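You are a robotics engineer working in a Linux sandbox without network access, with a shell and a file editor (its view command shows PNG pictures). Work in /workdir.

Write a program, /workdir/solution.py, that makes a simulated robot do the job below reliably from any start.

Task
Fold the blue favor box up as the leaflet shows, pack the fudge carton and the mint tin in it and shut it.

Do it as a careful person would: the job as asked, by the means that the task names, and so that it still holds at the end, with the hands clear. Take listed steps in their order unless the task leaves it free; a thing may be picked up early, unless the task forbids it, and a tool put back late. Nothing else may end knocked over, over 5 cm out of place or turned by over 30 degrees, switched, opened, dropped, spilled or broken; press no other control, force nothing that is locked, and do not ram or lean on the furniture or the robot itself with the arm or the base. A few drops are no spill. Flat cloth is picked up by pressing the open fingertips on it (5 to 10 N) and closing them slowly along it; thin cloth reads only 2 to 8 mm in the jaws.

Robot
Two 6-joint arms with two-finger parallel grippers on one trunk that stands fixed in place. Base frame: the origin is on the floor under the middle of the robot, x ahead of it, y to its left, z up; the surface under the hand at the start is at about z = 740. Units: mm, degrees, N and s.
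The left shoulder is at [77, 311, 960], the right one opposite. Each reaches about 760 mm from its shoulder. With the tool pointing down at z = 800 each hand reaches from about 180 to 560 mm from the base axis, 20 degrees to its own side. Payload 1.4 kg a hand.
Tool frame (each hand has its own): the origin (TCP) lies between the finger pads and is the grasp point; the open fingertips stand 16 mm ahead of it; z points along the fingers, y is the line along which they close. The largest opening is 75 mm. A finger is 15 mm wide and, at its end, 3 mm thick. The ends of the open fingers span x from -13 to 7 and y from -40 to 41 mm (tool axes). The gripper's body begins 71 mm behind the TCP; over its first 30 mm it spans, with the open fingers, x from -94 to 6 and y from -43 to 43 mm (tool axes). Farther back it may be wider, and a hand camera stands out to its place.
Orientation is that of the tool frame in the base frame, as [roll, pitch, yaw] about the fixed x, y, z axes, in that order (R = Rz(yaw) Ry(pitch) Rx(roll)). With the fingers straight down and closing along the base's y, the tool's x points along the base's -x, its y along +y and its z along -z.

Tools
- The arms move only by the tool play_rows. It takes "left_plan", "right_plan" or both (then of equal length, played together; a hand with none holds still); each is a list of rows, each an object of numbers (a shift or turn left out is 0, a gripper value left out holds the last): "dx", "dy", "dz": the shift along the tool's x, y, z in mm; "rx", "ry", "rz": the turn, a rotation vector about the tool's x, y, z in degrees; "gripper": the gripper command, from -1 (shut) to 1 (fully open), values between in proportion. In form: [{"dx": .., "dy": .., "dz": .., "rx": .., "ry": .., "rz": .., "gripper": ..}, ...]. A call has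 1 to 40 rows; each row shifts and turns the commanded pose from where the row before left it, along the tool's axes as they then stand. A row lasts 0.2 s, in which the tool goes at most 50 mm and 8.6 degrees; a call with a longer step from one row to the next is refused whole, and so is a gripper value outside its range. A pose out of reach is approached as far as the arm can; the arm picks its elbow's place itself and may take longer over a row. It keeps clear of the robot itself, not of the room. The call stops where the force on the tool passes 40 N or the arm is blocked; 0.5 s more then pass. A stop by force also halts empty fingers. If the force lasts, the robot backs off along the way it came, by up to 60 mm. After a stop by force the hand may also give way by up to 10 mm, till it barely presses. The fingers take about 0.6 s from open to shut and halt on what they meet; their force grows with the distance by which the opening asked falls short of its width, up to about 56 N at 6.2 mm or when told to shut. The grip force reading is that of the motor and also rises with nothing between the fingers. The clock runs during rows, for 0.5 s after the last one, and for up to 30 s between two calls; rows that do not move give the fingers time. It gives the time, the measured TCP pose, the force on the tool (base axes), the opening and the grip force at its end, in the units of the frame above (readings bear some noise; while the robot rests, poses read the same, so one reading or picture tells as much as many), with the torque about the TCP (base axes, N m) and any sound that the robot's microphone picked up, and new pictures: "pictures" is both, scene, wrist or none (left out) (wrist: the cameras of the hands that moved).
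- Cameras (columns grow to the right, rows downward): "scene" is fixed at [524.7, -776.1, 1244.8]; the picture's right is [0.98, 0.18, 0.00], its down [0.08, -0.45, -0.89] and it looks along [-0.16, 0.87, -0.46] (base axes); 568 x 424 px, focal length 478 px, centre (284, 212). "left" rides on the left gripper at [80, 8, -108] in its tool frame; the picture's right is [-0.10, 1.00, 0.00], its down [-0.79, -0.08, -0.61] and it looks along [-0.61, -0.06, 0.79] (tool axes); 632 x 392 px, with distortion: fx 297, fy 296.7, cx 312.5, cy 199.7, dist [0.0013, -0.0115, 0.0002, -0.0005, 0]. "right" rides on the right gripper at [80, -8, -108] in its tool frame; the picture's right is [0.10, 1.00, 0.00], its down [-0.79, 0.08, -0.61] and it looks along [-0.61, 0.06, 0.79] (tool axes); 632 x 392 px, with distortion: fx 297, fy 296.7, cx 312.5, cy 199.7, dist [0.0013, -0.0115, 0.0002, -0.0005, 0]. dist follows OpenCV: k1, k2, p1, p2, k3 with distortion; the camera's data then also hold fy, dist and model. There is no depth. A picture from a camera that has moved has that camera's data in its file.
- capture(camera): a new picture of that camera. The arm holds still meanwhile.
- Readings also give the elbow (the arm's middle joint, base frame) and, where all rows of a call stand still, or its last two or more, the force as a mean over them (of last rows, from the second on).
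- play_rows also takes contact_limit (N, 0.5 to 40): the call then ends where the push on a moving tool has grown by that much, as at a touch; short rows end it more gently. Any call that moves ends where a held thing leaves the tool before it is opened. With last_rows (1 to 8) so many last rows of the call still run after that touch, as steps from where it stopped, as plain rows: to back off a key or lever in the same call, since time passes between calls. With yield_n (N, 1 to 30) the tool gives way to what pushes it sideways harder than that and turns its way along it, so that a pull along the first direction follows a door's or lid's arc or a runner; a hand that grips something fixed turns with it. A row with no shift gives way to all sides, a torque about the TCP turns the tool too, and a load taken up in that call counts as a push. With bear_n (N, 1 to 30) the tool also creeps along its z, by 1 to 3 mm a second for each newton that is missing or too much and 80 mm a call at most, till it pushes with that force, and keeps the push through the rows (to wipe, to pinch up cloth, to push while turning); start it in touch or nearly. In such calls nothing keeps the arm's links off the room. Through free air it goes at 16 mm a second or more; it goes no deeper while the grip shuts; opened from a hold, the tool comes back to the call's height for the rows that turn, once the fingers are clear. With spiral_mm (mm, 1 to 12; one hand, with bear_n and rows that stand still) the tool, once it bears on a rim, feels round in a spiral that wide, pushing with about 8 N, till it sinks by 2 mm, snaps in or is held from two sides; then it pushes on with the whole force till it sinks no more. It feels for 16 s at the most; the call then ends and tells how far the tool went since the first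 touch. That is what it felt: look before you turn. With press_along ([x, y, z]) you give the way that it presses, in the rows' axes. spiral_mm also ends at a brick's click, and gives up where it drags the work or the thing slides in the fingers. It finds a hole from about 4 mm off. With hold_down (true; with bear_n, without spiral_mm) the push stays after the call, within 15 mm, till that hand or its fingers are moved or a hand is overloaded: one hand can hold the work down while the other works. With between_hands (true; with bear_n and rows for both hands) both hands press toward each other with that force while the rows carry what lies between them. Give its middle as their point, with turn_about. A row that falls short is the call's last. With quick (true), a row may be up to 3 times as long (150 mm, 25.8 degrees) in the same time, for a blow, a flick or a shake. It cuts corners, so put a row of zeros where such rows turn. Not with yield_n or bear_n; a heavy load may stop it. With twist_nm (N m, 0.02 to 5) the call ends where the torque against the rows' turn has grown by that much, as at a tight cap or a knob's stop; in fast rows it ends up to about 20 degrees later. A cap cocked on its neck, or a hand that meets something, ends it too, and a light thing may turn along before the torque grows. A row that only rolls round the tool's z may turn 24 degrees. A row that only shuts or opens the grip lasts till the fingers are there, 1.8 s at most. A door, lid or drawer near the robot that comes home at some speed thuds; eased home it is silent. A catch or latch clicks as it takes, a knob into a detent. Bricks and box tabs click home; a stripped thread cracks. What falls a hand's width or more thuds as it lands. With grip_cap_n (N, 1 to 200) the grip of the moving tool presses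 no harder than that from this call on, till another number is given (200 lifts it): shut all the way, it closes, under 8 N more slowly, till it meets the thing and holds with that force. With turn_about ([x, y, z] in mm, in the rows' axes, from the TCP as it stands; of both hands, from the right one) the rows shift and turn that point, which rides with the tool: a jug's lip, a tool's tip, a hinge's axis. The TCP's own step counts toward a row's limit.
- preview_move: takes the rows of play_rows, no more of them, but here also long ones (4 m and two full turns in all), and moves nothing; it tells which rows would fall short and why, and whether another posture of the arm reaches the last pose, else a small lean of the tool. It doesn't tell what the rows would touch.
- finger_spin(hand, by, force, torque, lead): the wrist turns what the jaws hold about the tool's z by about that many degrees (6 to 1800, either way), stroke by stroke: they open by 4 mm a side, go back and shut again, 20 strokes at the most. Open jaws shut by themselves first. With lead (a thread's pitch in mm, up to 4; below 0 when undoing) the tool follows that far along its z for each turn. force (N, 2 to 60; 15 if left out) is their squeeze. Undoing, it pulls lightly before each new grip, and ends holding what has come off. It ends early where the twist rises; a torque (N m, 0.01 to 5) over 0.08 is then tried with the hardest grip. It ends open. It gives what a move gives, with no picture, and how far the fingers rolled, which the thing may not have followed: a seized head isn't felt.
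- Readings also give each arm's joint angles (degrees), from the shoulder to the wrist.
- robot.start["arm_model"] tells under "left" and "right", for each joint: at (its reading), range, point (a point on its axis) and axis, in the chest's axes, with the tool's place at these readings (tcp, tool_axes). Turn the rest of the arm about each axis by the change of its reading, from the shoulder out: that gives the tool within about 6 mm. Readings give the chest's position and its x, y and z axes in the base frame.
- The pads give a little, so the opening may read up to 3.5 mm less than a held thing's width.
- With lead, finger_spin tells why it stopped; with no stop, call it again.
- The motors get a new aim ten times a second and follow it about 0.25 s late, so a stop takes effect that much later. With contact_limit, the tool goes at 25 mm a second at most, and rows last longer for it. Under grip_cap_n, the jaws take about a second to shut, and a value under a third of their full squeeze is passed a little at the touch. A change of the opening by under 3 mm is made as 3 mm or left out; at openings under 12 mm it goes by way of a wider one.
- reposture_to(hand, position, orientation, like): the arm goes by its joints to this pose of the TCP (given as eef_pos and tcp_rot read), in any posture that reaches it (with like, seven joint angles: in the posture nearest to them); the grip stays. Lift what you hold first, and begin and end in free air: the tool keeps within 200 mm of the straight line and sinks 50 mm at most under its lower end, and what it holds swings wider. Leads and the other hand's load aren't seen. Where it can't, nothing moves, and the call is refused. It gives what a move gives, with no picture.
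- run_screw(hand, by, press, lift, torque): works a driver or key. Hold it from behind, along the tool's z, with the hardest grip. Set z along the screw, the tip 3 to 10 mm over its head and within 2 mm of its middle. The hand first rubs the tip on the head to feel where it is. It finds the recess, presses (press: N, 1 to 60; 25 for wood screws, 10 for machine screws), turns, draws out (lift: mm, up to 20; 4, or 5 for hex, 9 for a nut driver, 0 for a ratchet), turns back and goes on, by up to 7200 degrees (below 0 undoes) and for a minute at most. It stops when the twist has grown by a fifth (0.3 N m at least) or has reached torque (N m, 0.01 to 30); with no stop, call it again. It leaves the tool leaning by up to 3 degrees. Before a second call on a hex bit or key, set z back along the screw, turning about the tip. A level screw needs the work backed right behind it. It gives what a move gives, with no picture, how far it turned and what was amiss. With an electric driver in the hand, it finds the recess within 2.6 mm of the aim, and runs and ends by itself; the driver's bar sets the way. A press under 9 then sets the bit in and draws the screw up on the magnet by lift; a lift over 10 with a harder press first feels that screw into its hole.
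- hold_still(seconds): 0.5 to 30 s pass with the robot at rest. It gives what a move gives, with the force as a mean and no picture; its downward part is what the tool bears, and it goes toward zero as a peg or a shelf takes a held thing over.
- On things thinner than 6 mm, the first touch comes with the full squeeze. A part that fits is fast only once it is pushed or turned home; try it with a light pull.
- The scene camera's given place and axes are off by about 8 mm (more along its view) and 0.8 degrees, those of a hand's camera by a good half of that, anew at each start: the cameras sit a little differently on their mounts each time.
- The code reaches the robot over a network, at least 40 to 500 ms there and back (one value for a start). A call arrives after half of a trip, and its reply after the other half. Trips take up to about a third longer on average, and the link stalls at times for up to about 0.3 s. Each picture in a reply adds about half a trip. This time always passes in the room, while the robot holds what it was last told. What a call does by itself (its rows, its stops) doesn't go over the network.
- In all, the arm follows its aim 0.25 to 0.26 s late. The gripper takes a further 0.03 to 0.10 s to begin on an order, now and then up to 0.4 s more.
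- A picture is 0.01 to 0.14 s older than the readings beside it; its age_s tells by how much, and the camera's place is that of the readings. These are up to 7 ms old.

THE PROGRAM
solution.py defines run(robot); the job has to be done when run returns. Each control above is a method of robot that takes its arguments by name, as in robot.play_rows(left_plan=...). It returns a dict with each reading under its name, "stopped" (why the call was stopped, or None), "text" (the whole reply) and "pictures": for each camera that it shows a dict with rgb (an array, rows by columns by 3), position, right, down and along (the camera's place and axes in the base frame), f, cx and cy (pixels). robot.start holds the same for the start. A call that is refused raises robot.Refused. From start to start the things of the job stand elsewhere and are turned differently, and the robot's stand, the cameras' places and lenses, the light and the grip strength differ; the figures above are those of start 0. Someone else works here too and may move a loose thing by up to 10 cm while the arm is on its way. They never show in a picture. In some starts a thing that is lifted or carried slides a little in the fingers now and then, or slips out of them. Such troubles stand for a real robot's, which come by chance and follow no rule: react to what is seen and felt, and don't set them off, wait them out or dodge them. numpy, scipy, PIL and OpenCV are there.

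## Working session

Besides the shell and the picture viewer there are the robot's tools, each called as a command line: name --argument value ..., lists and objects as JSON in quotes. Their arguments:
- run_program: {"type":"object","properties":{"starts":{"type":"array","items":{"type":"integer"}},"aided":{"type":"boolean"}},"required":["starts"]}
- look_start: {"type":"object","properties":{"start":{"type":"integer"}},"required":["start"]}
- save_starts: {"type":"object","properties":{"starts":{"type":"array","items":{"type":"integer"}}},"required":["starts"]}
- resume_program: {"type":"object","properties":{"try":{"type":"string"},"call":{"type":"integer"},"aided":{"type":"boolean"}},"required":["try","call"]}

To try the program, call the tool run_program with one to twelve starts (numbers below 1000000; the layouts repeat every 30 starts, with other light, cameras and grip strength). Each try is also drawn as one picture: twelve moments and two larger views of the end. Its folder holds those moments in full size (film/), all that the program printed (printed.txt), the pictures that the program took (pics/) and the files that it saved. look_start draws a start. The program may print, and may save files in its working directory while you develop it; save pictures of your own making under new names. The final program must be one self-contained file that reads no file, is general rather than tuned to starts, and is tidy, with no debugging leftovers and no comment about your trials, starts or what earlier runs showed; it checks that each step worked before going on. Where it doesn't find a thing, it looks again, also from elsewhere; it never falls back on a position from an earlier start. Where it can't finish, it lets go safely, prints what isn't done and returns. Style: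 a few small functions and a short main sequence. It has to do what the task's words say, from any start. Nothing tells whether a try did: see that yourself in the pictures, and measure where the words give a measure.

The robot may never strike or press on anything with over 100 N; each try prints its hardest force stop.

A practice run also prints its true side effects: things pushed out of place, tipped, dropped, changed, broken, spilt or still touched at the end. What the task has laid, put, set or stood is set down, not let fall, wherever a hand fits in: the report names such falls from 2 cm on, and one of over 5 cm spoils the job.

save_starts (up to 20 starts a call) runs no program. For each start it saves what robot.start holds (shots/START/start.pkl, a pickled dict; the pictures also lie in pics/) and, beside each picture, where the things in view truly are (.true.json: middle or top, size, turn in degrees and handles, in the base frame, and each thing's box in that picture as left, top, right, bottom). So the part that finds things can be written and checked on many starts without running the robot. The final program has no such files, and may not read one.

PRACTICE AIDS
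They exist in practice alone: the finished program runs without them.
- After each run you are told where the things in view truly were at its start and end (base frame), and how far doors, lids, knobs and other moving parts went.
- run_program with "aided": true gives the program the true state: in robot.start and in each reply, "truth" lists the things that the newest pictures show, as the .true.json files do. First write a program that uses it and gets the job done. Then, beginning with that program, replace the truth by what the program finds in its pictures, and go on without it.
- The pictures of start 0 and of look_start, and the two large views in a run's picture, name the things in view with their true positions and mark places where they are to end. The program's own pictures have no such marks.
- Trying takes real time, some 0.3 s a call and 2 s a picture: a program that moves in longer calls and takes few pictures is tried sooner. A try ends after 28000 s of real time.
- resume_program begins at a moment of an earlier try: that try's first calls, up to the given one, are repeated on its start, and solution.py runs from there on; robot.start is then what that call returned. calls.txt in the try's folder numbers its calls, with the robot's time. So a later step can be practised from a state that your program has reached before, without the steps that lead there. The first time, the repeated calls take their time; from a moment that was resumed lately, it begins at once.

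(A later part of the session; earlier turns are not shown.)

View /tmp/e1.png

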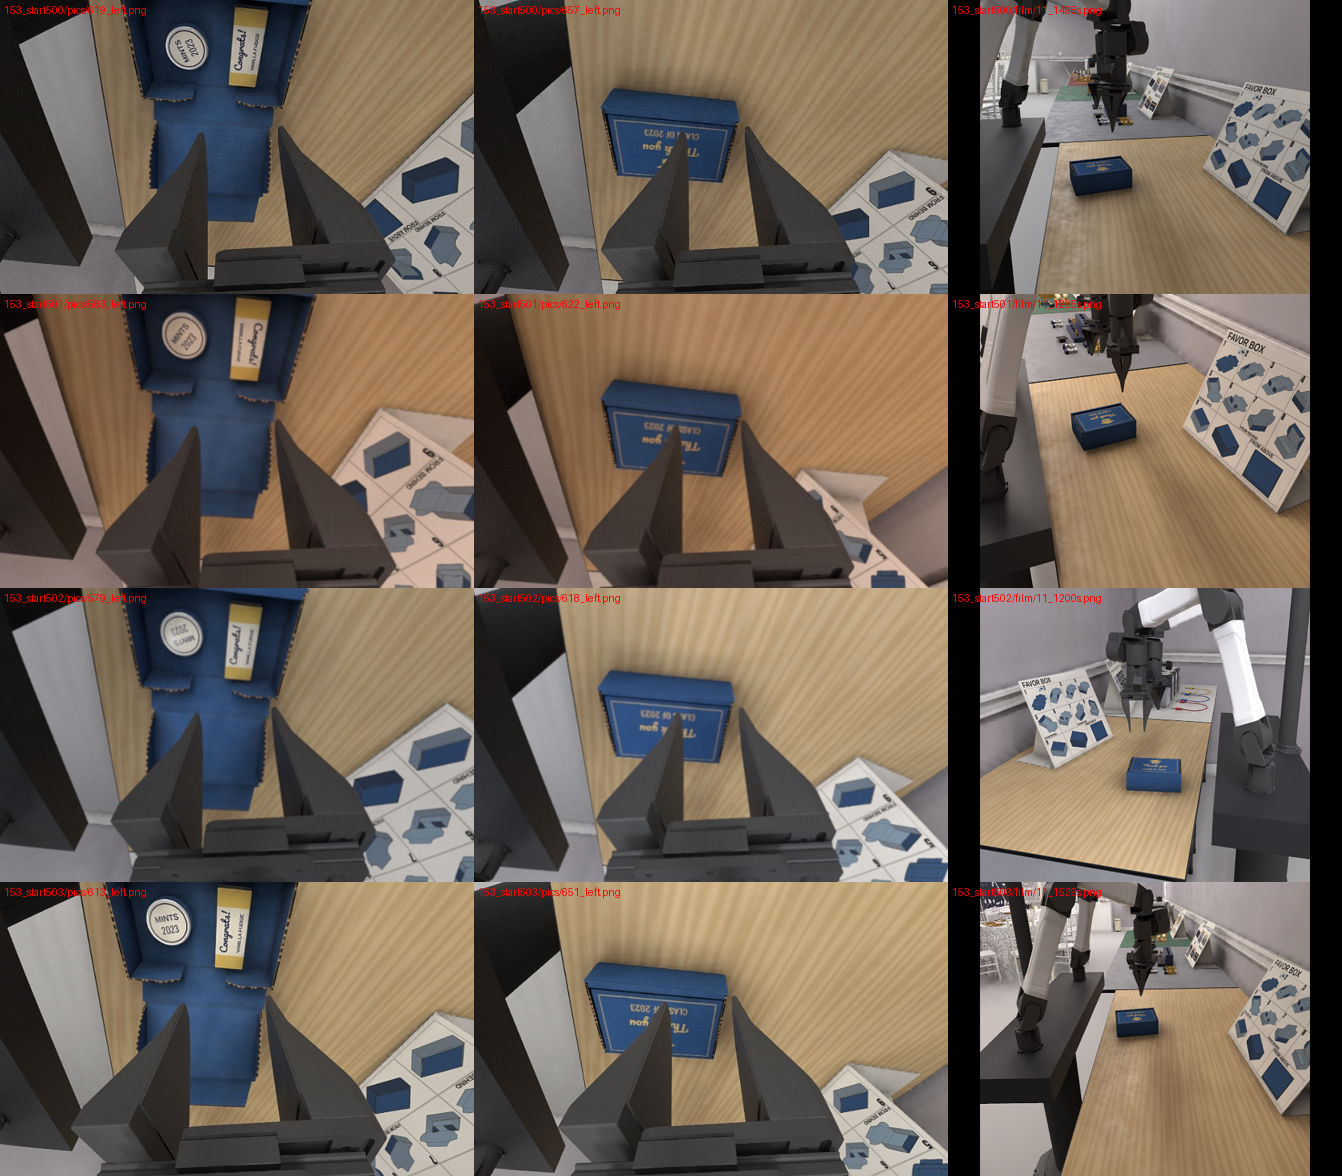

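View /tmp/e2.png

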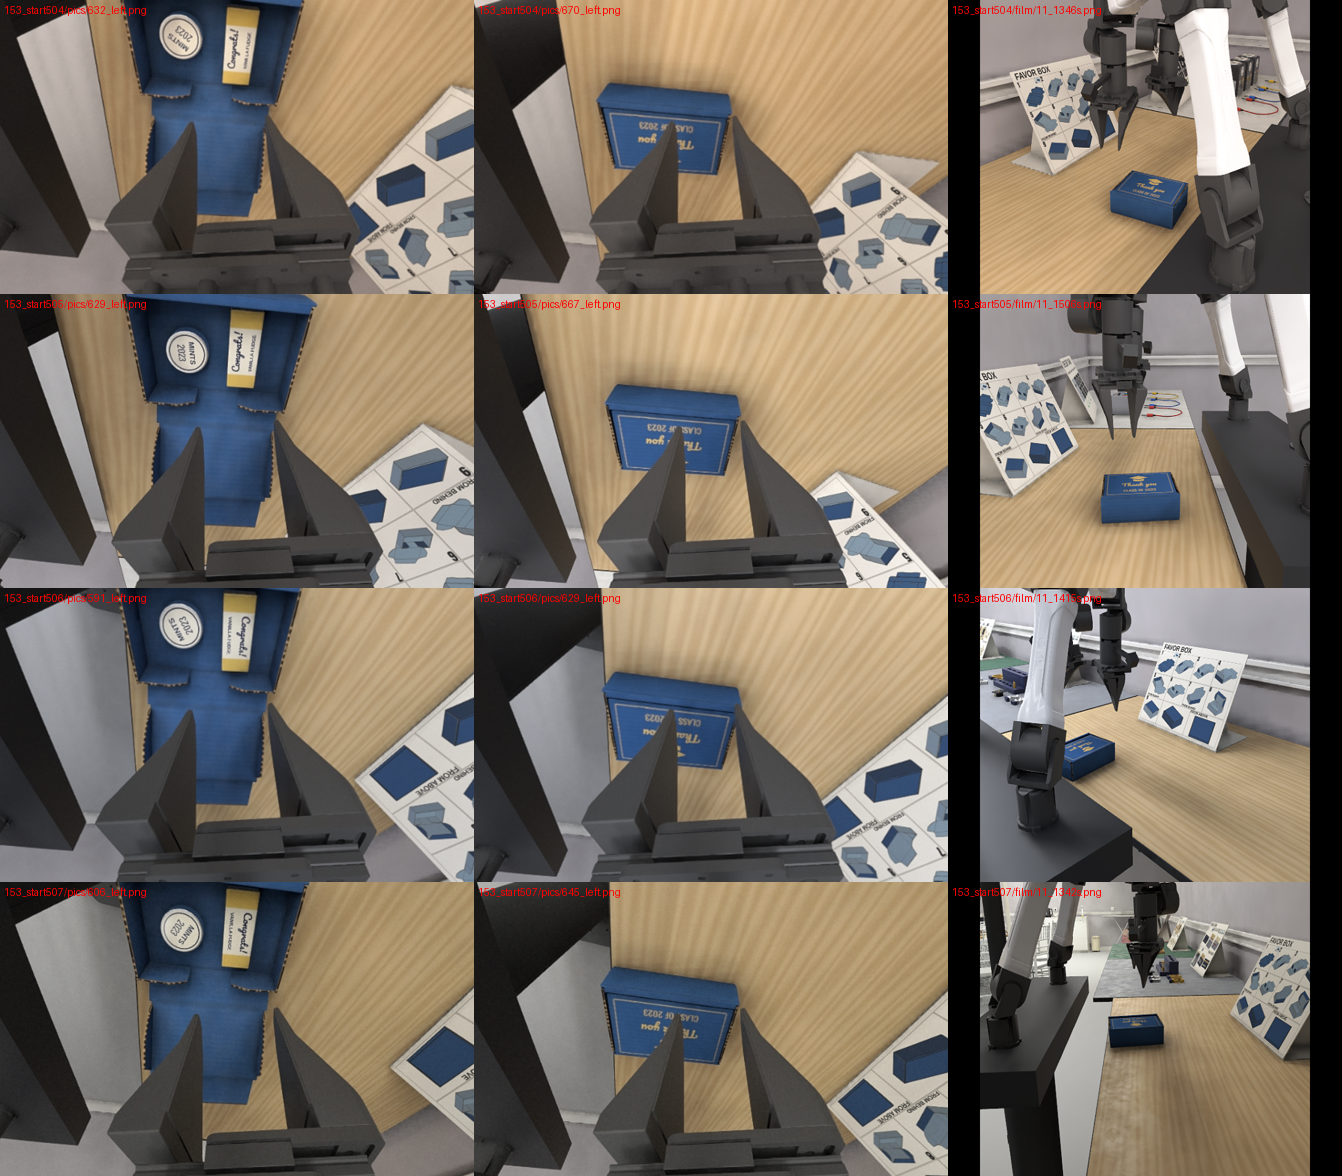

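View /tmp/e3.png

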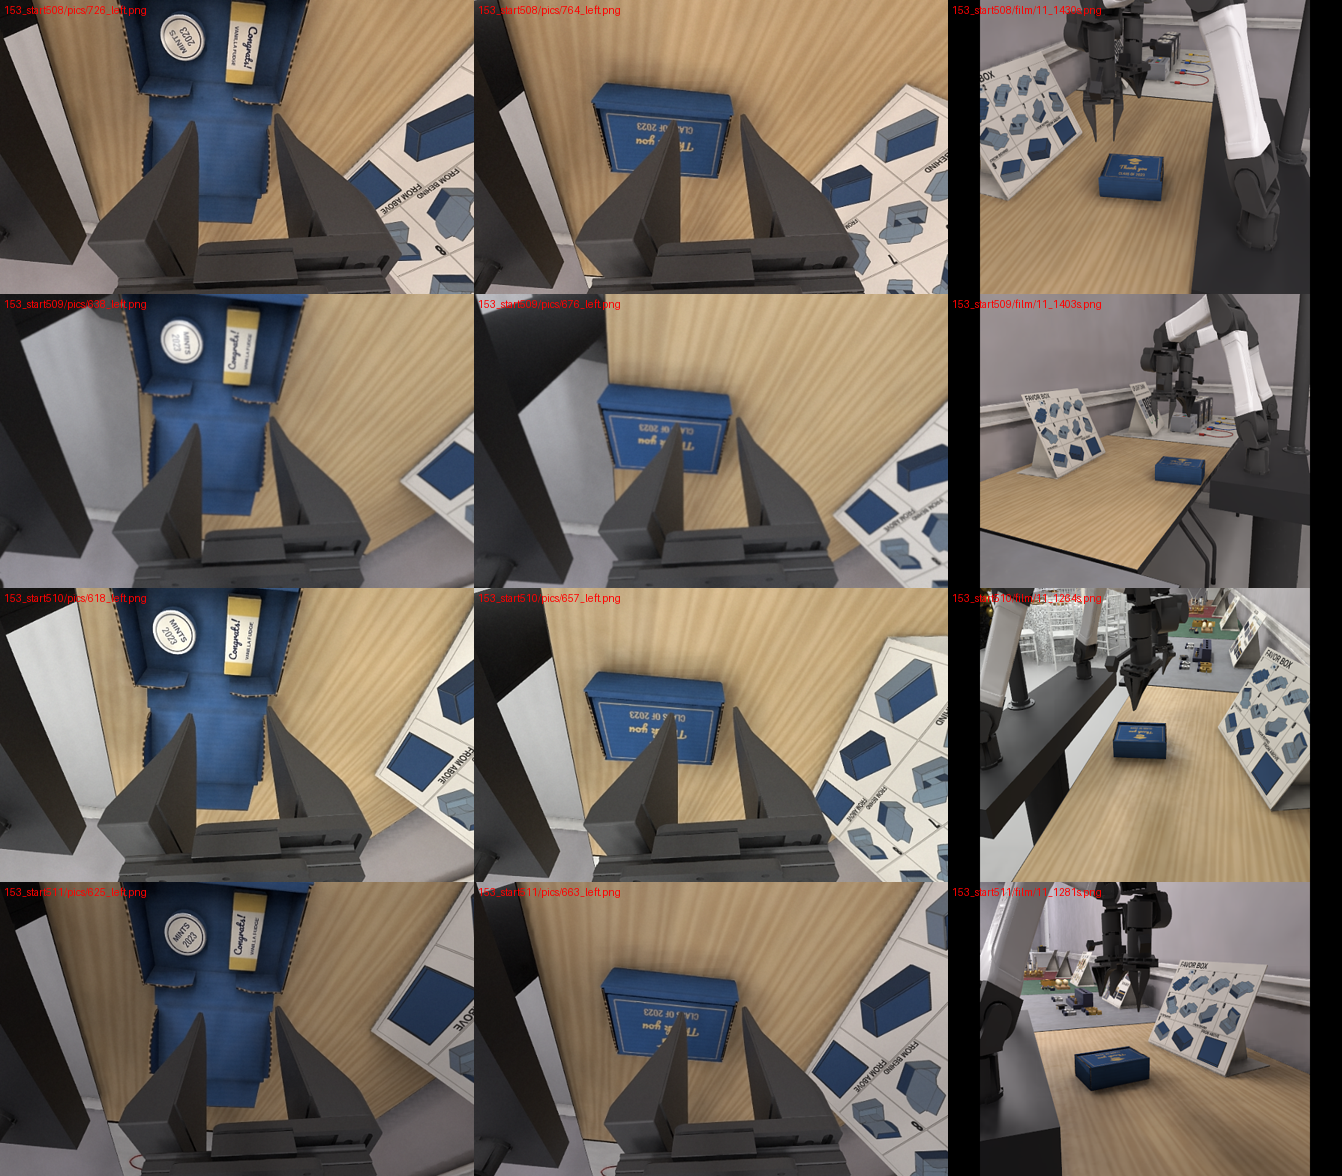

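run_program --starts '[512,513,514,515,516,517,518,519,520]'

```text
start 512: the program ran to its end; ended at 1281 s after 598 calls; force stops 0; side effects: none; picture: runs/154_start512/film.png
truly, at the start (base frame, mm): blue favor box middle [390.0, -116.0, 741.0], turned -52.0 degrees; fudge carton middle [298.0, 129.0, 749.0], turned 153.0 degrees; blue favor box inside top [391.0, -115.0, 743.0], turned -52.0 degrees; mint tin middle [475.0, -373.0, 749.0], turned -26.0 degrees; blue favor box left side middle [320.0, -28.0, 741.0], turned to -0.0 degrees (shut 90.0, open 0.0); blue favor box left front ear middle [252.0, -83.0, 741.0], turned to -0.0 degrees (shut 90.0, open 0.0); blue favor box left back ear middle [388.0, 26.0, 741.0], turned to 0.0 degrees (shut 90.0, open 0.0); blue favor box front wall middle [321.0, -170.0, 741.0], turned to -0.0 degrees (shut 90.0, open 0.0); blue favor box wall top middle [299.0, -188.0, 741.0], turned to -0.0 degrees (shut 90.0, open 0.0); blue favor box back wall middle [458.0, -62.0, 741.0], turned to -0.0 degrees (shut 90.0, open 0.0); blue favor box left lid wing middle [462.0, 70.0, 741.0], turned to 0.0 degrees (shut 90.0, open 0.0); blue favor box inner wall middle [277.0, -206.0, 741.0], turned to -0.0 degrees (shut 90.0, open 0.0); blue favor box lid middle [522.0, -11.0, 741.0], turned to -0.0 degrees (shut 90.0, open 0.0); blue favor box right side middle [460.0, -204.0, 741.0], turned to -0.0 degrees (shut 90.0, open 0.0); blue favor box right front ear middle [391.0, -258.0, 741.0], turned to -0.0 degrees (shut 90.0, open 0.0); blue favor box right back ear middle [527.0, -150.0, 741.0], turned to 0.0 degrees (shut 90.0, open 0.0)
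truly, at the end (base frame, mm): blue favor box middle [366.0, 46.0, 741.0], turned -171.0 degrees; blue favor box wall top middle [357.0, 104.0, 793.0], turned to 83.5 degrees (shut 90.0, open 0.0); blue favor box front wall middle [357.0, 107.0, 767.0], turned to 89.5 degrees (shut 90.0, open 0.0); blue favor box inner wall middle [358.0, 100.0, 768.0], turned to 95.7 degrees (shut 90.0, open 0.0); blue favor box lid flap middle [359.0, 95.0, 770.0], turned to 86.3 degrees (shut 90.0, open 0.0); blue favor box back wall middle [376.0, -16.0, 767.0], turned to 87.6 degrees (shut 90.0, open 0.0); blue favor box lid middle [367.0, 39.0, 792.0], turned to 93.4 degrees (shut 90.0, open 0.0); blue favor box left lid wing middle [447.0, 54.0, 773.0], turned to 93.8 degrees (shut 90.0, open 0.0); blue favor box left side middle [452.0, 59.0, 767.0], turned to 89.4 degrees (shut 90.0, open 0.0); blue favor box right lid wing middle [286.0, 29.0, 773.0], turned to 90.9 degrees (shut 90.0, open 0.0); blue favor box right side middle [281.0, 32.0, 767.0], turned to 89.4 degrees (shut 90.0, open 0.0); leaflet middle [768.0, -83.0, 873.0], turned -107.0 degrees
truly, parts that move: blue favor box left side turns from 90 (shut) to 0 (open) degrees: -0 at the start, -0 to 148.6 on the way, 89.4 at the end; blue favor box left front ear turns from 90 (shut) to 0 (open) degrees: -0 at the start, -35.5 to 149.5 on the way, 89.6 at the end; blue favor box left back ear turns from 90 (shut) to 0 (open) degrees: 0 at the start, -35.4 to 140.7 on the way, 89.4 at the end; blue favor box front wall turns from 90 (shut) to 0 (open) degrees: -0 at the start, -0 to 90.6 on the way, 89.5 at the end; blue favor box wall top turns from 90 (shut) to 0 (open) degrees: -0 at the start, -0 to 98.4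 on the way, 83.5 at the end; blue favor box back wall turns from 90 (shut) to 0 (open) degrees: -0 at the start, -5.8 to 90.5 on the way, 87.6 at the end; blue favor box left lid wing turns from 90 (shut) to 0 (open) degrees: 0 at the start, 0 to 159.4 on the way, 93.8 at the end; blue favor box inner wall turns from 90 (shut) to 0 (open) degrees: -0 at the start, -0.8 to 111.4 on the way, 95.7 at the end
The box is folded, packed and shut.

start 513: the program ran to its end; ended at 1306 s after 591 calls; force stops 0; side effects: none; picture: runs/154_start513/film.png
truly, at the start (base frame, mm): blue favor box middle [499.0, 109.0, 741.0], turned -162.0 degrees; fudge carton middle [491.0, 451.0, 749.0], turned 168.0 degrees; blue favor box inside top [500.0, 108.0, 743.0], turned -162.0 degrees; mint tin middle [437.0, -222.0, 749.0], turned 112.0 degrees; blue favor box right front ear middle [366.0, 159.0, 741.0], turned to -0.0 degrees (shut 90.0, open 0.0); blue favor box right side middle [393.0, 75.0, 741.0], turned to -0.0 degrees (shut 90.0, open 0.0); blue favor box inner wall middle [455.0, 247.0, 741.0], turned to -0.0 degrees (shut 90.0, open 0.0); blue favor box wall top middle [464.0, 220.0, 741.0], turned to -0.0 degrees (shut 90.0, open 0.0); blue favor box front wall middle [473.0, 192.0, 741.0], turned to -0.0 degrees (shut 90.0, open 0.0); blue favor box right back ear middle [419.0, -7.0, 741.0], turned to 0.0 degrees (shut 90.0, open 0.0); blue favor box back wall middle [526.0, 26.0, 741.0], turned to -0.0 degrees (shut 90.0, open 0.0); blue favor box left front ear middle [580.0, 227.0, 741.0], turned to -0.0 degrees (shut 90.0, open 0.0); blue favor box right lid wing middle [456.0, -85.0, 741.0], turned to 0.0 degrees (shut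 90.0, open 0.0); blue favor box left side middle [606.0, 143.0, 741.0], turned to -0.0 degrees (shut 90.0, open 0.0); red plug middle [490.0, -795.0, 747.0], turned -90.0 degrees; blue favor box lid middle [551.0, -52.0, 741.0], turned to -0.0 degrees (shut 90.0, open 0.0)
truly, at the end (base frame, mm): blue favor box wall top middle [369.0, 101.0, 793.0], turned to 84.0 degrees (shut 90.0, open 0.0); blue favor box front wall middle [369.0, 105.0, 767.0], turned to 89.5 degrees (shut 90.0, open 0.0); blue favor box inner wall middle [370.0, 98.0, 768.0], turned to 95.3 degrees (shut 90.0, open 0.0); blue favor box lid flap middle [370.0, 93.0, 768.0], turned to 85.6 degrees (shut 90.0, open 0.0); blue favor box back wall middle [382.0, -19.0, 767.0], turned to 87.6 degrees (shut 90.0, open 0.0); blue favor box lid middle [376.0, 36.0, 791.0], turned to 93.9 degrees (shut 90.0, open 0.0); blue favor box left lid wing middle [457.0, 47.0, 772.0], turned to 92.1 degrees (shut 90.0, open 0.0); blue favor box left side middle [461.0, 52.0, 767.0], turned to 91.1 degrees (shut 90.0, open 0.0); blue favor box right lid wing middle [295.0, 30.0, 772.0], turned to 91.7 degrees (shut 90.0, open 0.0); blue favor box right side middle [289.0, 34.0, 767.0], turned to 89.5 degrees (shut 90.0, open 0.0)
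truly, parts that move: blue favor box right front ear turns from 90 (shut) to 0 (open) degrees: -0 at the start, -32.2 to 150.5 on the way, 89.6 at the end; blue favor box right side turns from 90 (shut) to 0 (open) degrees: -0 at the start, -0 to 147.8 on the way, 89.5 at the end; blue favor box inner wall turns from 90 (shut) to 0 (open) degrees: -0 at the start, -0.9 to 112.1 on the way, 95.3 at the end; blue favor box wall top turns from 90 (shut) to 0 (open) degrees: -0 at the start, -0 to 98.4 on the way, 84 at the end; blue favor box front wall turns from 90 (shut) to 0 (open) degrees: -0 at the start, -0 to 90.6 on the way, 89.5 at the end; blue favor box right back ear turns from 90 (shut) to 0 (open) degrees: 0 at the start, -32.1 to 147.2 on the way, 89.4 at the end; blue favor box back wall turns from 90 (shut) to 0 (open) degrees: -0 at the start, -3.1 to 90.5 on the way, 87.6 at the end; blue favor box left front ear turns from 90 (shut) to 0 (open) degrees: -0 at the start, -30.7 to 149.9 on the way, 89.6 at the end
The box is folded, packed and shut.

start 514: the program ran to its end; ended at 1210 s after 578 calls; force stops 0; side effects: none; picture: runs/154_start514/film.png
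truly, at the start (base frame, mm): blue favor box middle [451.0, -55.0, 741.0], turned 96.0 degrees; fudge carton middle [336.0, 266.0, 749.0], turned -107.0 degrees; blue favor box inside top [449.0, -55.0, 743.0], turned 96.0 degrees; mint tin middle [498.0, -258.0, 749.0], turned 154.0 degrees; blue favor box right back ear middle [353.0, 48.0, 741.0], turned to 0.0 degrees (shut 90.0, open 0.0); blue favor box right side middle [440.0, 56.0, 741.0], turned to -0.0 degrees (shut 90.0, open 0.0); blue favor box right lid wing middle [270.0, 28.0, 741.0], turned to 0.0 degrees (shut 90.0, open 0.0); blue favor box right front ear middle [527.0, 65.0, 741.0], turned to -0.0 degrees (shut 90.0, open 0.0); blue favor box back wall middle [364.0, -64.0, 741.0], turned to -0.0 degrees (shut 90.0, open 0.0); blue favor box lid middle [282.0, -72.0, 741.0], turned to -0.0 degrees (shut 90.0, open 0.0); blue favor box front wall middle [538.0, -47.0, 741.0], turned to -0.0 degrees (shut 90.0, open 0.0); blue favor box lid flap middle [205.0, -79.0, 741.0], turned to -0.0 degrees (shut 90.0, open 0.0); blue favor box wall top middle [566.0, -44.0, 741.0], turned to -0.0 degrees (shut 90.0, open 0.0); blue favor box inner wall middle [595.0, -41.0, 741.0], turned to -0.0 degrees (shut 90.0, open 0.0); red plug middle [440.0, -845.0, 747.0], turned -90.0 degrees; blue favor box left back ear middle [375.0, -175.0, 741.0], turned to 0.0 degrees (shut 90.0, open 0.0)
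truly, at the end (base frame, mm): blue favor box wall top middle [356.0, 105.0, 793.0], turned to 89.1 degrees (shut 90.0, open 0.0); blue favor box front wall middle [356.0, 108.0, 767.0], turned to 89.5 degrees (shut 90.0, open 0.0); blue favor box inner wall middle [357.0, 102.0, 767.0], turned to 90.7 degrees (shut 90.0, open 0.0); blue favor box lid flap middle [358.0, 97.0, 768.0], turned to 85.0 degrees (shut 90.0, open 0.0); blue favor box back wall middle [375.0, -14.0, 767.0], turned to 87.6 degrees (shut 90.0, open 0.0); blue favor box lid middle [366.0, 40.0, 791.0], turned to 94.2 degrees (shut 90.0, open 0.0); blue favor box left lid wing middle [447.0, 55.0, 772.0], turned to 91.1 degrees (shut 90.0, open 0.0); blue favor box left side middle [450.0, 61.0, 767.0], turned to 91.0 degrees (shut 90.0, open 0.0); blue favor box right lid wing middle [286.0, 30.0, 772.0], turned to 92.0 degrees (shut 90.0, open 0.0); blue favor box right side middle [280.0, 34.0, 767.0], turned to 90.1 degrees (shut 90.0, open 0.0); leaflet middle [795.0, -102.0, 873.0], turned -93.0 degrees
truly, parts that move: blue favor box right back ear turns from 90 (shut) to 0 (open) degrees: 0 at the start, -66.9 to 148.3 on the way, 89.5 at the end; blue favor box right side turns from 90 (shut) to 0 (open) degrees: -0 at the start, -0 to 157.4 on the way, 90.1 at the end; blue favor box right lid wing turns from 90 (shut) to 0 (open) degrees: 0 at the start, 0 to 155.8 on the way, 92 at the end; blue favor box right front ear turns from 90 (shut) to 0 (open) degrees: -0 at the start, -64.4 to 150.9 on the way, 89.6 at the end; blue favor box back wall turns from 90 (shut) to 0 (open) degrees: -0 at the start, -3.7 to 90.5 on the way, 87.6 at the end; blue favor box lid turns from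 90 (shut) to 0 (open) degrees: -0 at the start, -0.2 to 94.2 on the way, 94.2 at the end; blue favor box front wall turns from 90 (shut) to 0 (open) degrees: -0 at the start, -0 to 90.5 on the way, 89.5 at the end; blue favor box lid flap turns from 90 (shut) to 0 (open) degrees: -0 at the start, -0 to 103.4 on the way, 85 at the end
The box is folded, packed and shut.

start 515: the program ran to its end; ended at 1243 s after 589 calls; force stops 0; side effects: none; picture: runs/154_start515/film.png
truly, at the start (base frame, mm): blue favor box middle [384.0, 19.0, 741.0], turned 122.0 degrees; fudge carton middle [478.0, 235.0, 749.0], turned -137.0 degrees; blue favor box inside top [383.0, 18.0, 743.0], turned 122.0 degrees; mint tin middle [273.0, -281.0, 749.0], turned 9.0 degrees; blue favor box left back ear middle [370.0, -122.0, 741.0], turned to 0.0 degrees (shut 90.0, open 0.0); blue favor box right front ear middle [399.0, 160.0, 741.0], turned to -0.0 degrees (shut 90.0, open 0.0); blue favor box left lid wing middle [291.0, -157.0, 741.0], turned to 0.0 degrees (shut 90.0, open 0.0); blue favor box right side middle [325.0, 114.0, 741.0], turned to -0.0 degrees (shut 90.0, open 0.0); blue favor box left side middle [444.0, -76.0, 741.0], turned to -0.0 degrees (shut 90.0, open 0.0); blue favor box back wall middle [310.0, -27.0, 741.0], turned to -0.0 degrees (shut 90.0, open 0.0); blue favor box lid middle [241.0, -70.0, 741.0], turned to 0.0 degrees (shut 90.0, open 0.0); blue favor box right back ear middle [251.0, 68.0, 741.0], turned to 0.0 degrees (shut 90.0, open 0.0); blue favor box front wall middle [458.0, 65.0, 741.0], turned to -0.0 degrees (shut 90.0, open 0.0); blue favor box wall top middle [483.0, 81.0, 741.0], turned to -0.0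 degrees (shut 90.0, open 0.0); blue favor box inner wall middle [507.0, 96.0, 741.0], turned to -0.0 degrees (shut 90.0, open 0.0); blue favor box lid flap middle [175.0, -111.0, 741.0], turned to -0.0 degrees (shut 90.0, open 0.0)
truly, at the end (base frame, mm): blue favor box wall top middle [359.0, 95.0, 793.0], turned to 84.8 degrees (shut 90.0, open 0.0); blue favor box front wall middle [359.0, 98.0, 767.0], turned to 89.5 degrees (shut 90.0, open 0.0); blue favor box inner wall middle [359.0, 91.0, 768.0], turned to 94.4 degrees (shut 90.0, open 0.0); blue favor box lid flap middle [360.0, 86.0, 769.0], turned to 85.9 degrees (shut 90.0, open 0.0); blue favor box back wall middle [367.0, -26.0, 767.0], turned to 87.6 degrees (shut 90.0, open 0.0); blue favor box lid middle [364.0, 29.0, 791.0], turned to 93.8 degrees (shut 90.0, open 0.0); blue favor box left side middle [449.0, 42.0, 767.0], turned to 91.2 degrees (shut 90.0, open 0.0); blue favor box right lid wing middle [282.0, 26.0, 772.0], turned to 92.3 degrees (shut 90.0, open 0.0); blue favor box right side middle [277.0, 30.0, 767.0], turned to 89.5 degrees (shut 90.0, open 0.0); leaflet middle [729.0, -188.0, 873.0], turned -94.0 degrees
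truly, parts that move: blue favor box left back ear turns from 90 (shut) to 0 (open) degrees: 0 at the start, -45 to 148.3 on the way, 89.5 at the end; blue favor box right front ear turns from 90 (shut) to 0 (open) degrees: -0 at the start, -62.6 to 151.2 on the way, 89.6 at the end; blue favor box left lid wing turns from 90 (shut) to 0 (open) degrees: 0 at the start, 0 to 155.6 on the way, 91.9 at the end; blue favor box right side turns from 90 (shut) to 0 (open) degrees: -0 at the start, -0 to 157 on the way, 89.5 at the end; blue favor box left side turns from 90 (shut) to 0 (open) degrees: -0 at the start, -0 to 151.1 on the way, 91.2 at the end; blue favor box back wall turns from 90 (shut) to 0 (open) degrees: -0 at the start, -3.5 to 90.5 on the way, 87.6 at the end; blue favor box lid turns from 90 (shut) to 0 (open) degrees: 0 at the start, -0.3 to 93.8 on the way, 93.8 at the end; blue favor box right back ear turns from 90 (shut) to 0 (open) degrees: 0 at the start, -66 to 146.9 on the way, 89.4 at the end
Trouble while trying to fold the front wall, wall top, inner wall: the panel slipped off the finger
The box is folded, packed and shut.

start 516: the program ran to its end; ended at 1328 s after 621 calls; force stops 0; side effects: none; picture: runs/154_start516/film.png
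truly, at the start (base frame, mm): blue favor box middle [452.0, -58.0, 741.0], turned -90.0 degrees; fudge carton middle [496.0, 172.0, 749.0], turned -12.0 degrees; blue favor box inside top [454.0, -58.0, 743.0], turned -90.0 degrees; blue favor box right front ear middle [365.0, -170.0, 741.0], turned to -0.0 degrees (shut 90.0, open 0.0); blue favor box right side middle [452.0, -170.0, 741.0], turned to -0.0 degrees (shut 90.0, open 0.0)
truly, at the end (base frame, mm): blue favor box wall top middle [351.0, 98.0, 793.0], turned to 82.9 degrees (shut 90.0, open 0.0); blue favor box front wall middle [351.0, 101.0, 767.0], turned to 89.5 degrees (shut 90.0, open 0.0); blue favor box inner wall middle [351.0, 94.0, 768.0], turned to 96.3 degrees (shut 90.0, open 0.0); blue favor box lid flap middle [352.0, 89.0, 769.0], turned to 85.9 degrees (shut 90.0, open 0.0); blue favor box back wall middle [365.0, -23.0, 767.0], turned to 87.6 degrees (shut 90.0, open 0.0); blue favor box lid middle [359.0, 33.0, 791.0], turned to 93.8 degrees (shut 90.0, open 0.0); blue favor box left lid wing middle [440.0, 45.0, 772.0], turned to 90.9 degrees (shut 90.0, open 0.0); blue favor box left side middle [443.0, 50.0, 767.0], turned to 91.0 degrees (shut 90.0, open 0.0); blue favor box right lid wing middle [277.0, 25.0, 772.0], turned to 90.9 degrees (shut 90.0, open 0.0); blue favor box right side middle [272.0, 29.0, 767.0], turned to 89.5 degrees (shut 90.0, open 0.0)
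truly, parts that move: blue favor box right front ear turns from 90 (shut) to 0 (open) degrees: -0 at the start, -38.9 to 150.7 on the way, 89.6 at the end; blue favor box right side turns from 90 (shut) to 0 (open) degrees: -0 at the start, -0 to 149.4 on the way, 89.5 at the end; blue favor box front wall turns from 90 (shut) to 0 (open) degrees: -0 at the start, -0 to 90.5 on the way, 89.5 at the end; blue favor box left front ear turns from 90 (shut) to 0 (open) degrees: -0 at the start, -64.5 to 150.1 on the way, 89.6 at the end; blue favor box wall top turns from 90 (shut) to 0 (open) degrees: -0 at the start, -0 to 98.4 on the way, 82.9 at the end; blue favor box inner wall turns from 90 (shut) to 0 (open) degrees: -0 at the start, -0.3 to 111.7 on the way, 96.3 at the end; blue favor box left side turns from 90 (shut) to 0 (open) degrees: -0 at the start, -0 to 157.7 on the way, 91 at the end; blue favor box right back ear turns from 90 (shut) to 0 (open) degrees: 0 at the start, -38.8 to 148.3 on the way, 89.4 at the end
The box is folded, packed and shut.

start 517: the program ran to its end; ended at 1513 s after 614 calls; force stops 0; side effects: none; picture: runs/154_start517/film.png
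truly, at the start (base frame, mm): blue favor box middle [454.0, -202.0, 741.0], turned 29.0 degrees; fudge carton middle [454.0, 192.0, 749.0], turned -73.0 degrees; blue favor box inside top [454.0, -200.0, 743.0], turned 29.0 degrees; mint tin middle [511.0, -424.0, 749.0], turned 154.0 degrees; blue favor box left front ear middle [399.0, -333.0, 741.0], turned to -0.0 degrees (shut 90.0, open 0.0); blue favor box left side middle [356.0, -256.0, 741.0], turned to -0.0 degrees (shut 90.0, open 0.0); blue favor box lid flap middle [335.0, 14.0, 741.0], turned to 0.0 degrees (shut 90.0, open 0.0); blue favor box inner wall middle [525.0, -328.0, 741.0], turned to -0.0 degrees (shut 90.0, open 0.0); blue favor box wall top middle [511.0, -303.0, 741.0], turned to -0.0 degrees (shut 90.0, open 0.0)
truly, at the end (base frame, mm): blue favor box middle [370.0, 44.0, 741.0], turned -173.0 degrees; blue favor box wall top middle [362.0, 102.0, 793.0], turned to 89.2 degrees (shut 90.0, open 0.0); blue favor box front wall middle [362.0, 106.0, 767.0], turned to 89.4 degrees (shut 90.0, open 0.0); blue favor box inner wall middle [363.0, 99.0, 767.0], turned to 90.0 degrees (shut 90.0, open 0.0); blue favor box lid flap middle [363.0, 94.0, 768.0], turned to 85.8 degrees (shut 90.0, open 0.0); blue favor box back wall middle [378.0, -18.0, 767.0], turned to 87.6 degrees (shut 90.0, open 0.0); blue favor box lid middle [371.0, 37.0, 791.0], turned to 94.0 degrees (shut 90.0, open 0.0); blue favor box left side middle [455.0, 56.0, 767.0], turned to 91.2 degrees (shut 90.0, open 0.0); blue favor box right lid wing middle [290.0, 29.0, 772.0], turned to 91.9 degrees (shut 90.0, open 0.0); blue favor box right side middle [284.0, 33.0, 767.0], turned to 90.4 degrees (shut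 90.0, open 0.0)
truly, parts that move: blue favor box left front ear turns from 90 (shut) to 0 (open) degrees: -0 at the start, -62.7 to 150.8 on the way, 89.6 at the end; blue favor box left side turns from 90 (shut) to 0 (open) degrees: -0 at the start, -0 to 156.8 on the way, 91.2 at the end; blue favor box lid flap turns from 90 (shut) to 0 (open) degrees: 0 at the start, 0 to 105 on the way, 85.8 at the end; blue favor box inner wall turns from 90 (shut) to 0 (open) degrees: -0 at the start, -1 to 111.9 on the way, 90 at the end; blue favor box wall top turns from 90 (shut) to 0 (open) degrees: -0 at the start, -0 to 98.8 on the way, 89.2 at the end; blue favor box back wall turns from 90 (shut) to 0 (open) degrees: -0 at the start, -2.1 to 90.5 on the way, 87.6 at the end; blue favor box left back ear turns from 90 (shut) to 0 (open) degrees: 0 at the start, -64.9 to 147.8 on the way, 89.5 at the end; blue favor box lid turns from 90 (shut) to 0 (open) degrees: -0 at the start, -0.1 to 94 on the way, 94 at the end
Trouble while trying to pack the fudge carton: the fudge carton is not in the left hand
The box is folded, packed and shut.

start 518: the program ran to its end; ended at 1434 s after 628 calls; force stops 0; side effects: none; picture: runs/154_start518/film.png
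truly, at the start (base frame, mm): blue favor box middle [465.0, 34.0, 741.0], turned -146.0 degrees; fudge carton middle [426.0, 290.0, 749.0], turned 166.0 degrees; blue favor box inside top [466.0, 33.0, 743.0], turned -146.0 degrees; mint tin middle [396.0, -403.0, 749.0], turned -176.0 degrees; blue favor box right back ear middle [421.0, -100.0, 741.0], turned to 0.0 degrees (shut 90.0, open 0.0); blue favor box right lid wing middle [478.0, -165.0, 741.0], turned to 0.0 degrees (shut 90.0, open 0.0); blue favor box inner wall middle [385.0, 154.0, 741.0], turned to -0.0 degrees (shut 90.0, open 0.0); blue favor box right side middle [372.0, -28.0, 741.0], turned to -0.0 degrees (shut 90.0, open 0.0); blue favor box wall top middle [401.0, 131.0, 741.0], turned to -0.0 degrees (shut 90.0, open 0.0); blue favor box right front ear middle [324.0, 44.0, 741.0], turned to -0.0 degrees (shut 90.0, open 0.0); blue favor box front wall middle [417.0, 107.0, 741.0], turned to -0.0 degrees (shut 90.0, open 0.0); blue favor box back wall middle [514.0, -38.0, 741.0], turned to -0.0 degrees (shut 90.0, open 0.0); blue favor box lid middle [560.0, -106.0, 741.0], turned to -0.0 degrees (shut 90.0, open 0.0); blue favor box left front ear middle [510.0, 169.0, 741.0], turned to -0.0 degrees (shut 90.0, open 0.0); blue favor box lid flap middle [603.0, -171.0, 741.0], turned to 0.0 degrees (shut 90.0, open 0.0); blue favor box left side middle [558.0, 97.0, 741.0], turned to -0.0 degrees (shut 90.0, open 0.0)
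truly, at the end (base frame, mm): blue favor box wall top middle [355.0, 104.0, 793.0], turned to 89.8 degrees (shut 90.0, open 0.0); blue favor box front wall middle [355.0, 107.0, 767.0], turned to 89.4 degrees (shut 90.0, open 0.0); blue favor box inner wall middle [356.0, 100.0, 767.0], turned to 89.4 degrees (shut 90.0, open 0.0); blue favor box lid flap middle [356.0, 95.0, 768.0], turned to 85.6 degrees (shut 90.0, open 0.0); blue favor box back wall middle [369.0, -17.0, 767.0], turned to 87.6 degrees (shut 90.0, open 0.0); blue favor box lid middle [363.0, 38.0, 791.0], turned to 94.1 degrees (shut 90.0, open 0.0); blue favor box left side middle [447.0, 55.0, 767.0], turned to 91.1 degrees (shut 90.0, open 0.0); blue favor box right lid wing middle [282.0, 32.0, 772.0], turned to 94.3 degrees (shut 90.0, open 0.0); blue favor box right side middle [276.0, 36.0, 767.0], turned to 89.9 degrees (shut 90.0, open 0.0); leaflet middle [791.0, -25.0, 873.0], turned -94.0 degrees
truly, parts that move: blue favor box right back ear turns from 90 (shut) to 0 (open) degrees: 0 at the start, -31.6 to 147.7 on the way, 89.5 at the end; blue favor box right lid wing turns from 90 (shut) to 0 (open) degrees: 0 at the start, 0 to 160.4 on the way, 94.3 at the end; blue favor box inner wall turns from 90 (shut) to 0 (open) degrees: -0 at the start, -1.4 to 109.6 on the way, 89.4 at the end; blue favor box right side turns from 90 (shut) to 0 (open) degrees: -0 at the start, -0 to 147.7 on the way, 89.9 at the end; blue favor box wall top turns from 90 (shut) to 0 (open) degrees: -0 at the start, -0 to 98.4 on the way, 89.8 at the end; blue favor box right front ear turns from 90 (shut) to 0 (open) degrees: -0 at the start, -31.7 to 149.7 on the way, 89.6 at the end; blue favor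 box front wall turns from 90 (shut) to 0 (open) degrees: -0 at the start, -0 to 90.6 on the way, 89.4 at the end; blue favor box back wall turns from 90 (shut) to 0 (open) degrees: -0 at the start, -3.7 to 90.5 on the way, 87.6 at the end
Trouble while trying to fold the lid flap: the panel slipped off the finger
The box is folded, packed and shut.

start 519: the program ran to its end; ended at 1499 s after 625 calls; force stops 0; side effects: none; picture: runs/154_start519/film.png
truly, at the start (base frame, mm): blue favor box middle [537.0, 53.0, 741.0], turned 43.0 degrees; fudge carton middle [595.0, 251.0, 749.0], turned -165.0 degrees; blue favor box inside top [536.0, 54.0, 743.0], turned 43.0 degrees; mint tin middle [402.0, -112.0, 749.0], turned 85.0 degrees; blue favor box left side middle [456.0, -24.0, 741.0], turned to -0.0 degrees (shut 90.0, open 0.0); blue favor box left back ear middle [396.0, 39.0, 741.0], turned to 0.0 degrees (shut 90.0, open 0.0); blue favor box left front ear middle [516.0, -87.0, 741.0], turned to -0.0 degrees (shut 90.0, open 0.0); blue favor box left lid wing middle [346.0, 109.0, 741.0], turned to 0.0 degrees (shut 90.0, open 0.0); blue favor box back wall middle [477.0, 117.0, 741.0], turned to -0.0 degrees (shut 90.0, open 0.0); blue favor box front wall middle [597.0, -10.0, 741.0], turned to -0.0 degrees (shut 90.0, open 0.0); blue favor box lid middle [421.0, 176.0, 741.0], turned to -0.0 degrees (shut 90.0, open 0.0); blue favor box wall top middle [617.0, -31.0, 741.0], turned to -0.0 degrees (shut 90.0, open 0.0); blue favor box inner wall middle [636.0, -52.0, 741.0], turned to -0.0 degrees (shut 90.0, open 0.0); blue favor box lid flap middle [368.0, 232.0, 741.0], turned to 0.0 degrees (shut 90.0, open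 0.0); blue favor box right lid wing middle [492.0, 247.0, 741.0], turned to 0.0 degrees (shut 90.0, open 0.0); blue favor box right side middle [619.0, 130.0, 741.0], turned to -0.0 degrees (shut 90.0, open 0.0)
truly, at the end (base frame, mm): blue favor box wall top middle [357.0, 110.0, 793.0], turned to 85.6 degrees (shut 90.0, open 0.0); blue favor box front wall middle [356.0, 113.0, 767.0], turned to 89.5 degrees (shut 90.0, open 0.0); blue favor box lid flap middle [358.0, 101.0, 771.0], turned to 86.9 degrees (shut 90.0, open 0.0); blue favor box inner wall middle [357.0, 106.0, 768.0], turned to 93.7 degrees (shut 90.0, open 0.0); blue favor box back wall middle [377.0, -10.0, 767.0], turned to 87.5 degrees (shut 90.0, open 0.0); blue favor box lid middle [368.0, 45.0, 792.0], turned to 92.6 degrees (shut 90.0, open 0.0); blue favor box left side middle [452.0, 66.0, 767.0], turned to 90.9 degrees (shut 90.0, open 0.0); blue favor box right lid wing middle [288.0, 34.0, 774.0], turned to 93.3 degrees (shut 90.0, open 0.0); blue favor box right side middle [281.0, 37.0, 767.0], turned to 89.4 degrees (shut 90.0, open 0.0)
truly, parts that move: blue favor box left side turns from 90 (shut) to 0 (open) degrees: -0 at the start, -0 to 148.6 on the way, 90.9 at the end; blue favor box left back ear turns from 90 (shut) to 0 (open) degrees: 0 at the start, -35.5 to 148.6 on the way, 89.5 at the end; blue favor box left front ear turns from 90 (shut) to 0 (open) degrees: -0 at the start, -35.6 to 149.1 on the way, 89.6 at the end; blue favor box left lid wing turns from 90 (shut) to 0 (open) degrees: 0 at the start, 0 to 157.5 on the way, 93.4 at the end; blue favor box back wall turns from 90 (shut) to 0 (open) degrees: -0 at the start, -3.7 to 90.5 on the way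, 87.5 at the end; blue favor box front wall turns from 90 (shut) to 0 (open) degrees: -0 at the start, -0 to 90.5 on the way, 89.5 at the end; blue favor box lid turns from 90 (shut) to 0 (open) degrees: -0 at the start, -0.1 to 92.8 on the way, 92.6 at the end; blue favor box wall top turns from 90 (shut) to 0 (open) degrees: -0 at the start, -0 to 97.9 on the way, 85.6 at the end
Trouble while trying to pack the fudge carton: the fudge carton is not in the left hand
The box is folded, packed and shut.

start 520: the program ran to its end; ended at 1448 s after 623 calls; force stops 0; side effects: none; picture: runs/154_start520/film.png
truly, at the start (base frame, mm): blue favor box middle [405.0, -110.0, 741.0], turned -80.0 degrees; fudge carton middle [485.0, 168.0, 749.0], turned -30.0 degrees; blue favor box inside top [407.0, -109.0, 743.0], turned -80.0 degrees; mint tin middle [293.0, -345.0, 749.0], turned -20.0 degrees; blue favor box left front ear middle [299.0, -15.0, 741.0], turned to -0.0 degrees (shut 90.0, open 0.0); blue favor box right front ear middle [339.0, -235.0, 741.0], turned to -0.0 degrees (shut 90.0, open 0.0); blue favor box left side middle [385.0, 1.0, 741.0], turned to -0.0 degrees (shut 90.0, open 0.0); blue favor box front wall middle [319.0, -125.0, 741.0], turned to -0.0 degrees (shut 90.0, open 0.0); blue favor box wall top middle [291.0, -130.0, 741.0], turned to -0.0 degrees (shut 90.0, open 0.0); blue favor box right side middle [425.0, -220.0, 741.0], turned to -0.0 degrees (shut 90.0, open 0.0); blue favor box inner wall middle [263.0, -135.0, 741.0], turned to -0.0 degrees (shut 90.0, open 0.0); blue favor box left back ear middle [471.0, 16.0, 741.0], turned to 0.0 degrees (shut 90.0, open 0.0); blue favor box right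 back ear middle [510.0, -205.0, 741.0], turned to 0.0 degrees (shut 90.0, open 0.0); blue favor box back wall middle [491.0, -94.0, 741.0], turned to -0.0 degrees (shut 90.0, open 0.0); blue favor box right lid wing middle [592.0, -178.0, 741.0], turned to 0.0 degrees (shut 90.0, open 0.0); blue favor box left lid wing middle [557.0, 20.0, 741.0], turned to 0.0 degrees (shut 90.0, open 0.0)
truly, at the end (base frame, mm): blue favor box wall top middle [352.0, 99.0, 793.0], turned to 81.3 degrees (shut 90.0, open 0.0); blue favor box front wall middle [352.0, 103.0, 767.0], turned to 89.5 degrees (shut 90.0, open 0.0); blue favor box inner wall middle [353.0, 96.0, 768.0], turned to 97.9 degrees (shut 90.0, open 0.0); blue favor box lid flap middle [353.0, 91.0, 769.0], turned to 86.1 degrees (shut 90.0, open 0.0); blue favor box back wall middle [366.0, -21.0, 767.0], turned to 87.6 degrees (shut 90.0, open 0.0); blue favor box lid middle [360.0, 34.0, 791.0], turned to 93.4 degrees (shut 90.0, open 0.0); blue favor box left side middle [444.0, 51.0, 767.0], turned to 91.1 degrees (shut 90.0, open 0.0); blue favor box right lid wing middle [279.0, 27.0, 773.0], turned to 92.5 degrees (shut 90.0, open 0.0); blue favor box right side middle [273.0, 31.0, 767.0], turned to 89.4 degrees (shut 90.0, open 0.0)
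truly, parts that move: blue favor box left front ear turns from 90 (shut) to 0 (open) degrees: -0 at the start, -63.6 to 150.7 on the way, 89.6 at the end; blue favor box right front ear turns from 90 (shut) to 0 (open) degrees: -0 at the start, -30 to 151.2 on the way, 89.6 at the end; blue favor box left side turns from 90 (shut) to 0 (open) degrees: -0 at the start, -0 to 157.6 on the way, 91.1 at the end; blue favor box front wall turns from 90 (shut) to 0 (open) degrees: -0 at the start, -0 to 90.6 on the way, 89.5 at the end; blue favor box wall top turns from 90 (shut) to 0 (open) degrees: -0 at the start, -0 to 98.7 on the way, 81.3 at the end; blue favor box right side turns from 90 (shut) to 0 (open) degrees: -0 at the start, -0 to 147.3 on the way, 89.4 at the end; blue favor box inner wall turns from 90 (shut) to 0 (open) degrees: -0 at the start, -1.1 to 111.7 on the way, 97.9 at the end; blue favor box left back ear turns from 90 (shut) to 0 (open) degrees: 0 at the start, -67.7 to 148.4 on the way, 89.5 at the end
Trouble while trying to find the blank: the blank is not to be seen
The box is folded, packed and shut.
```

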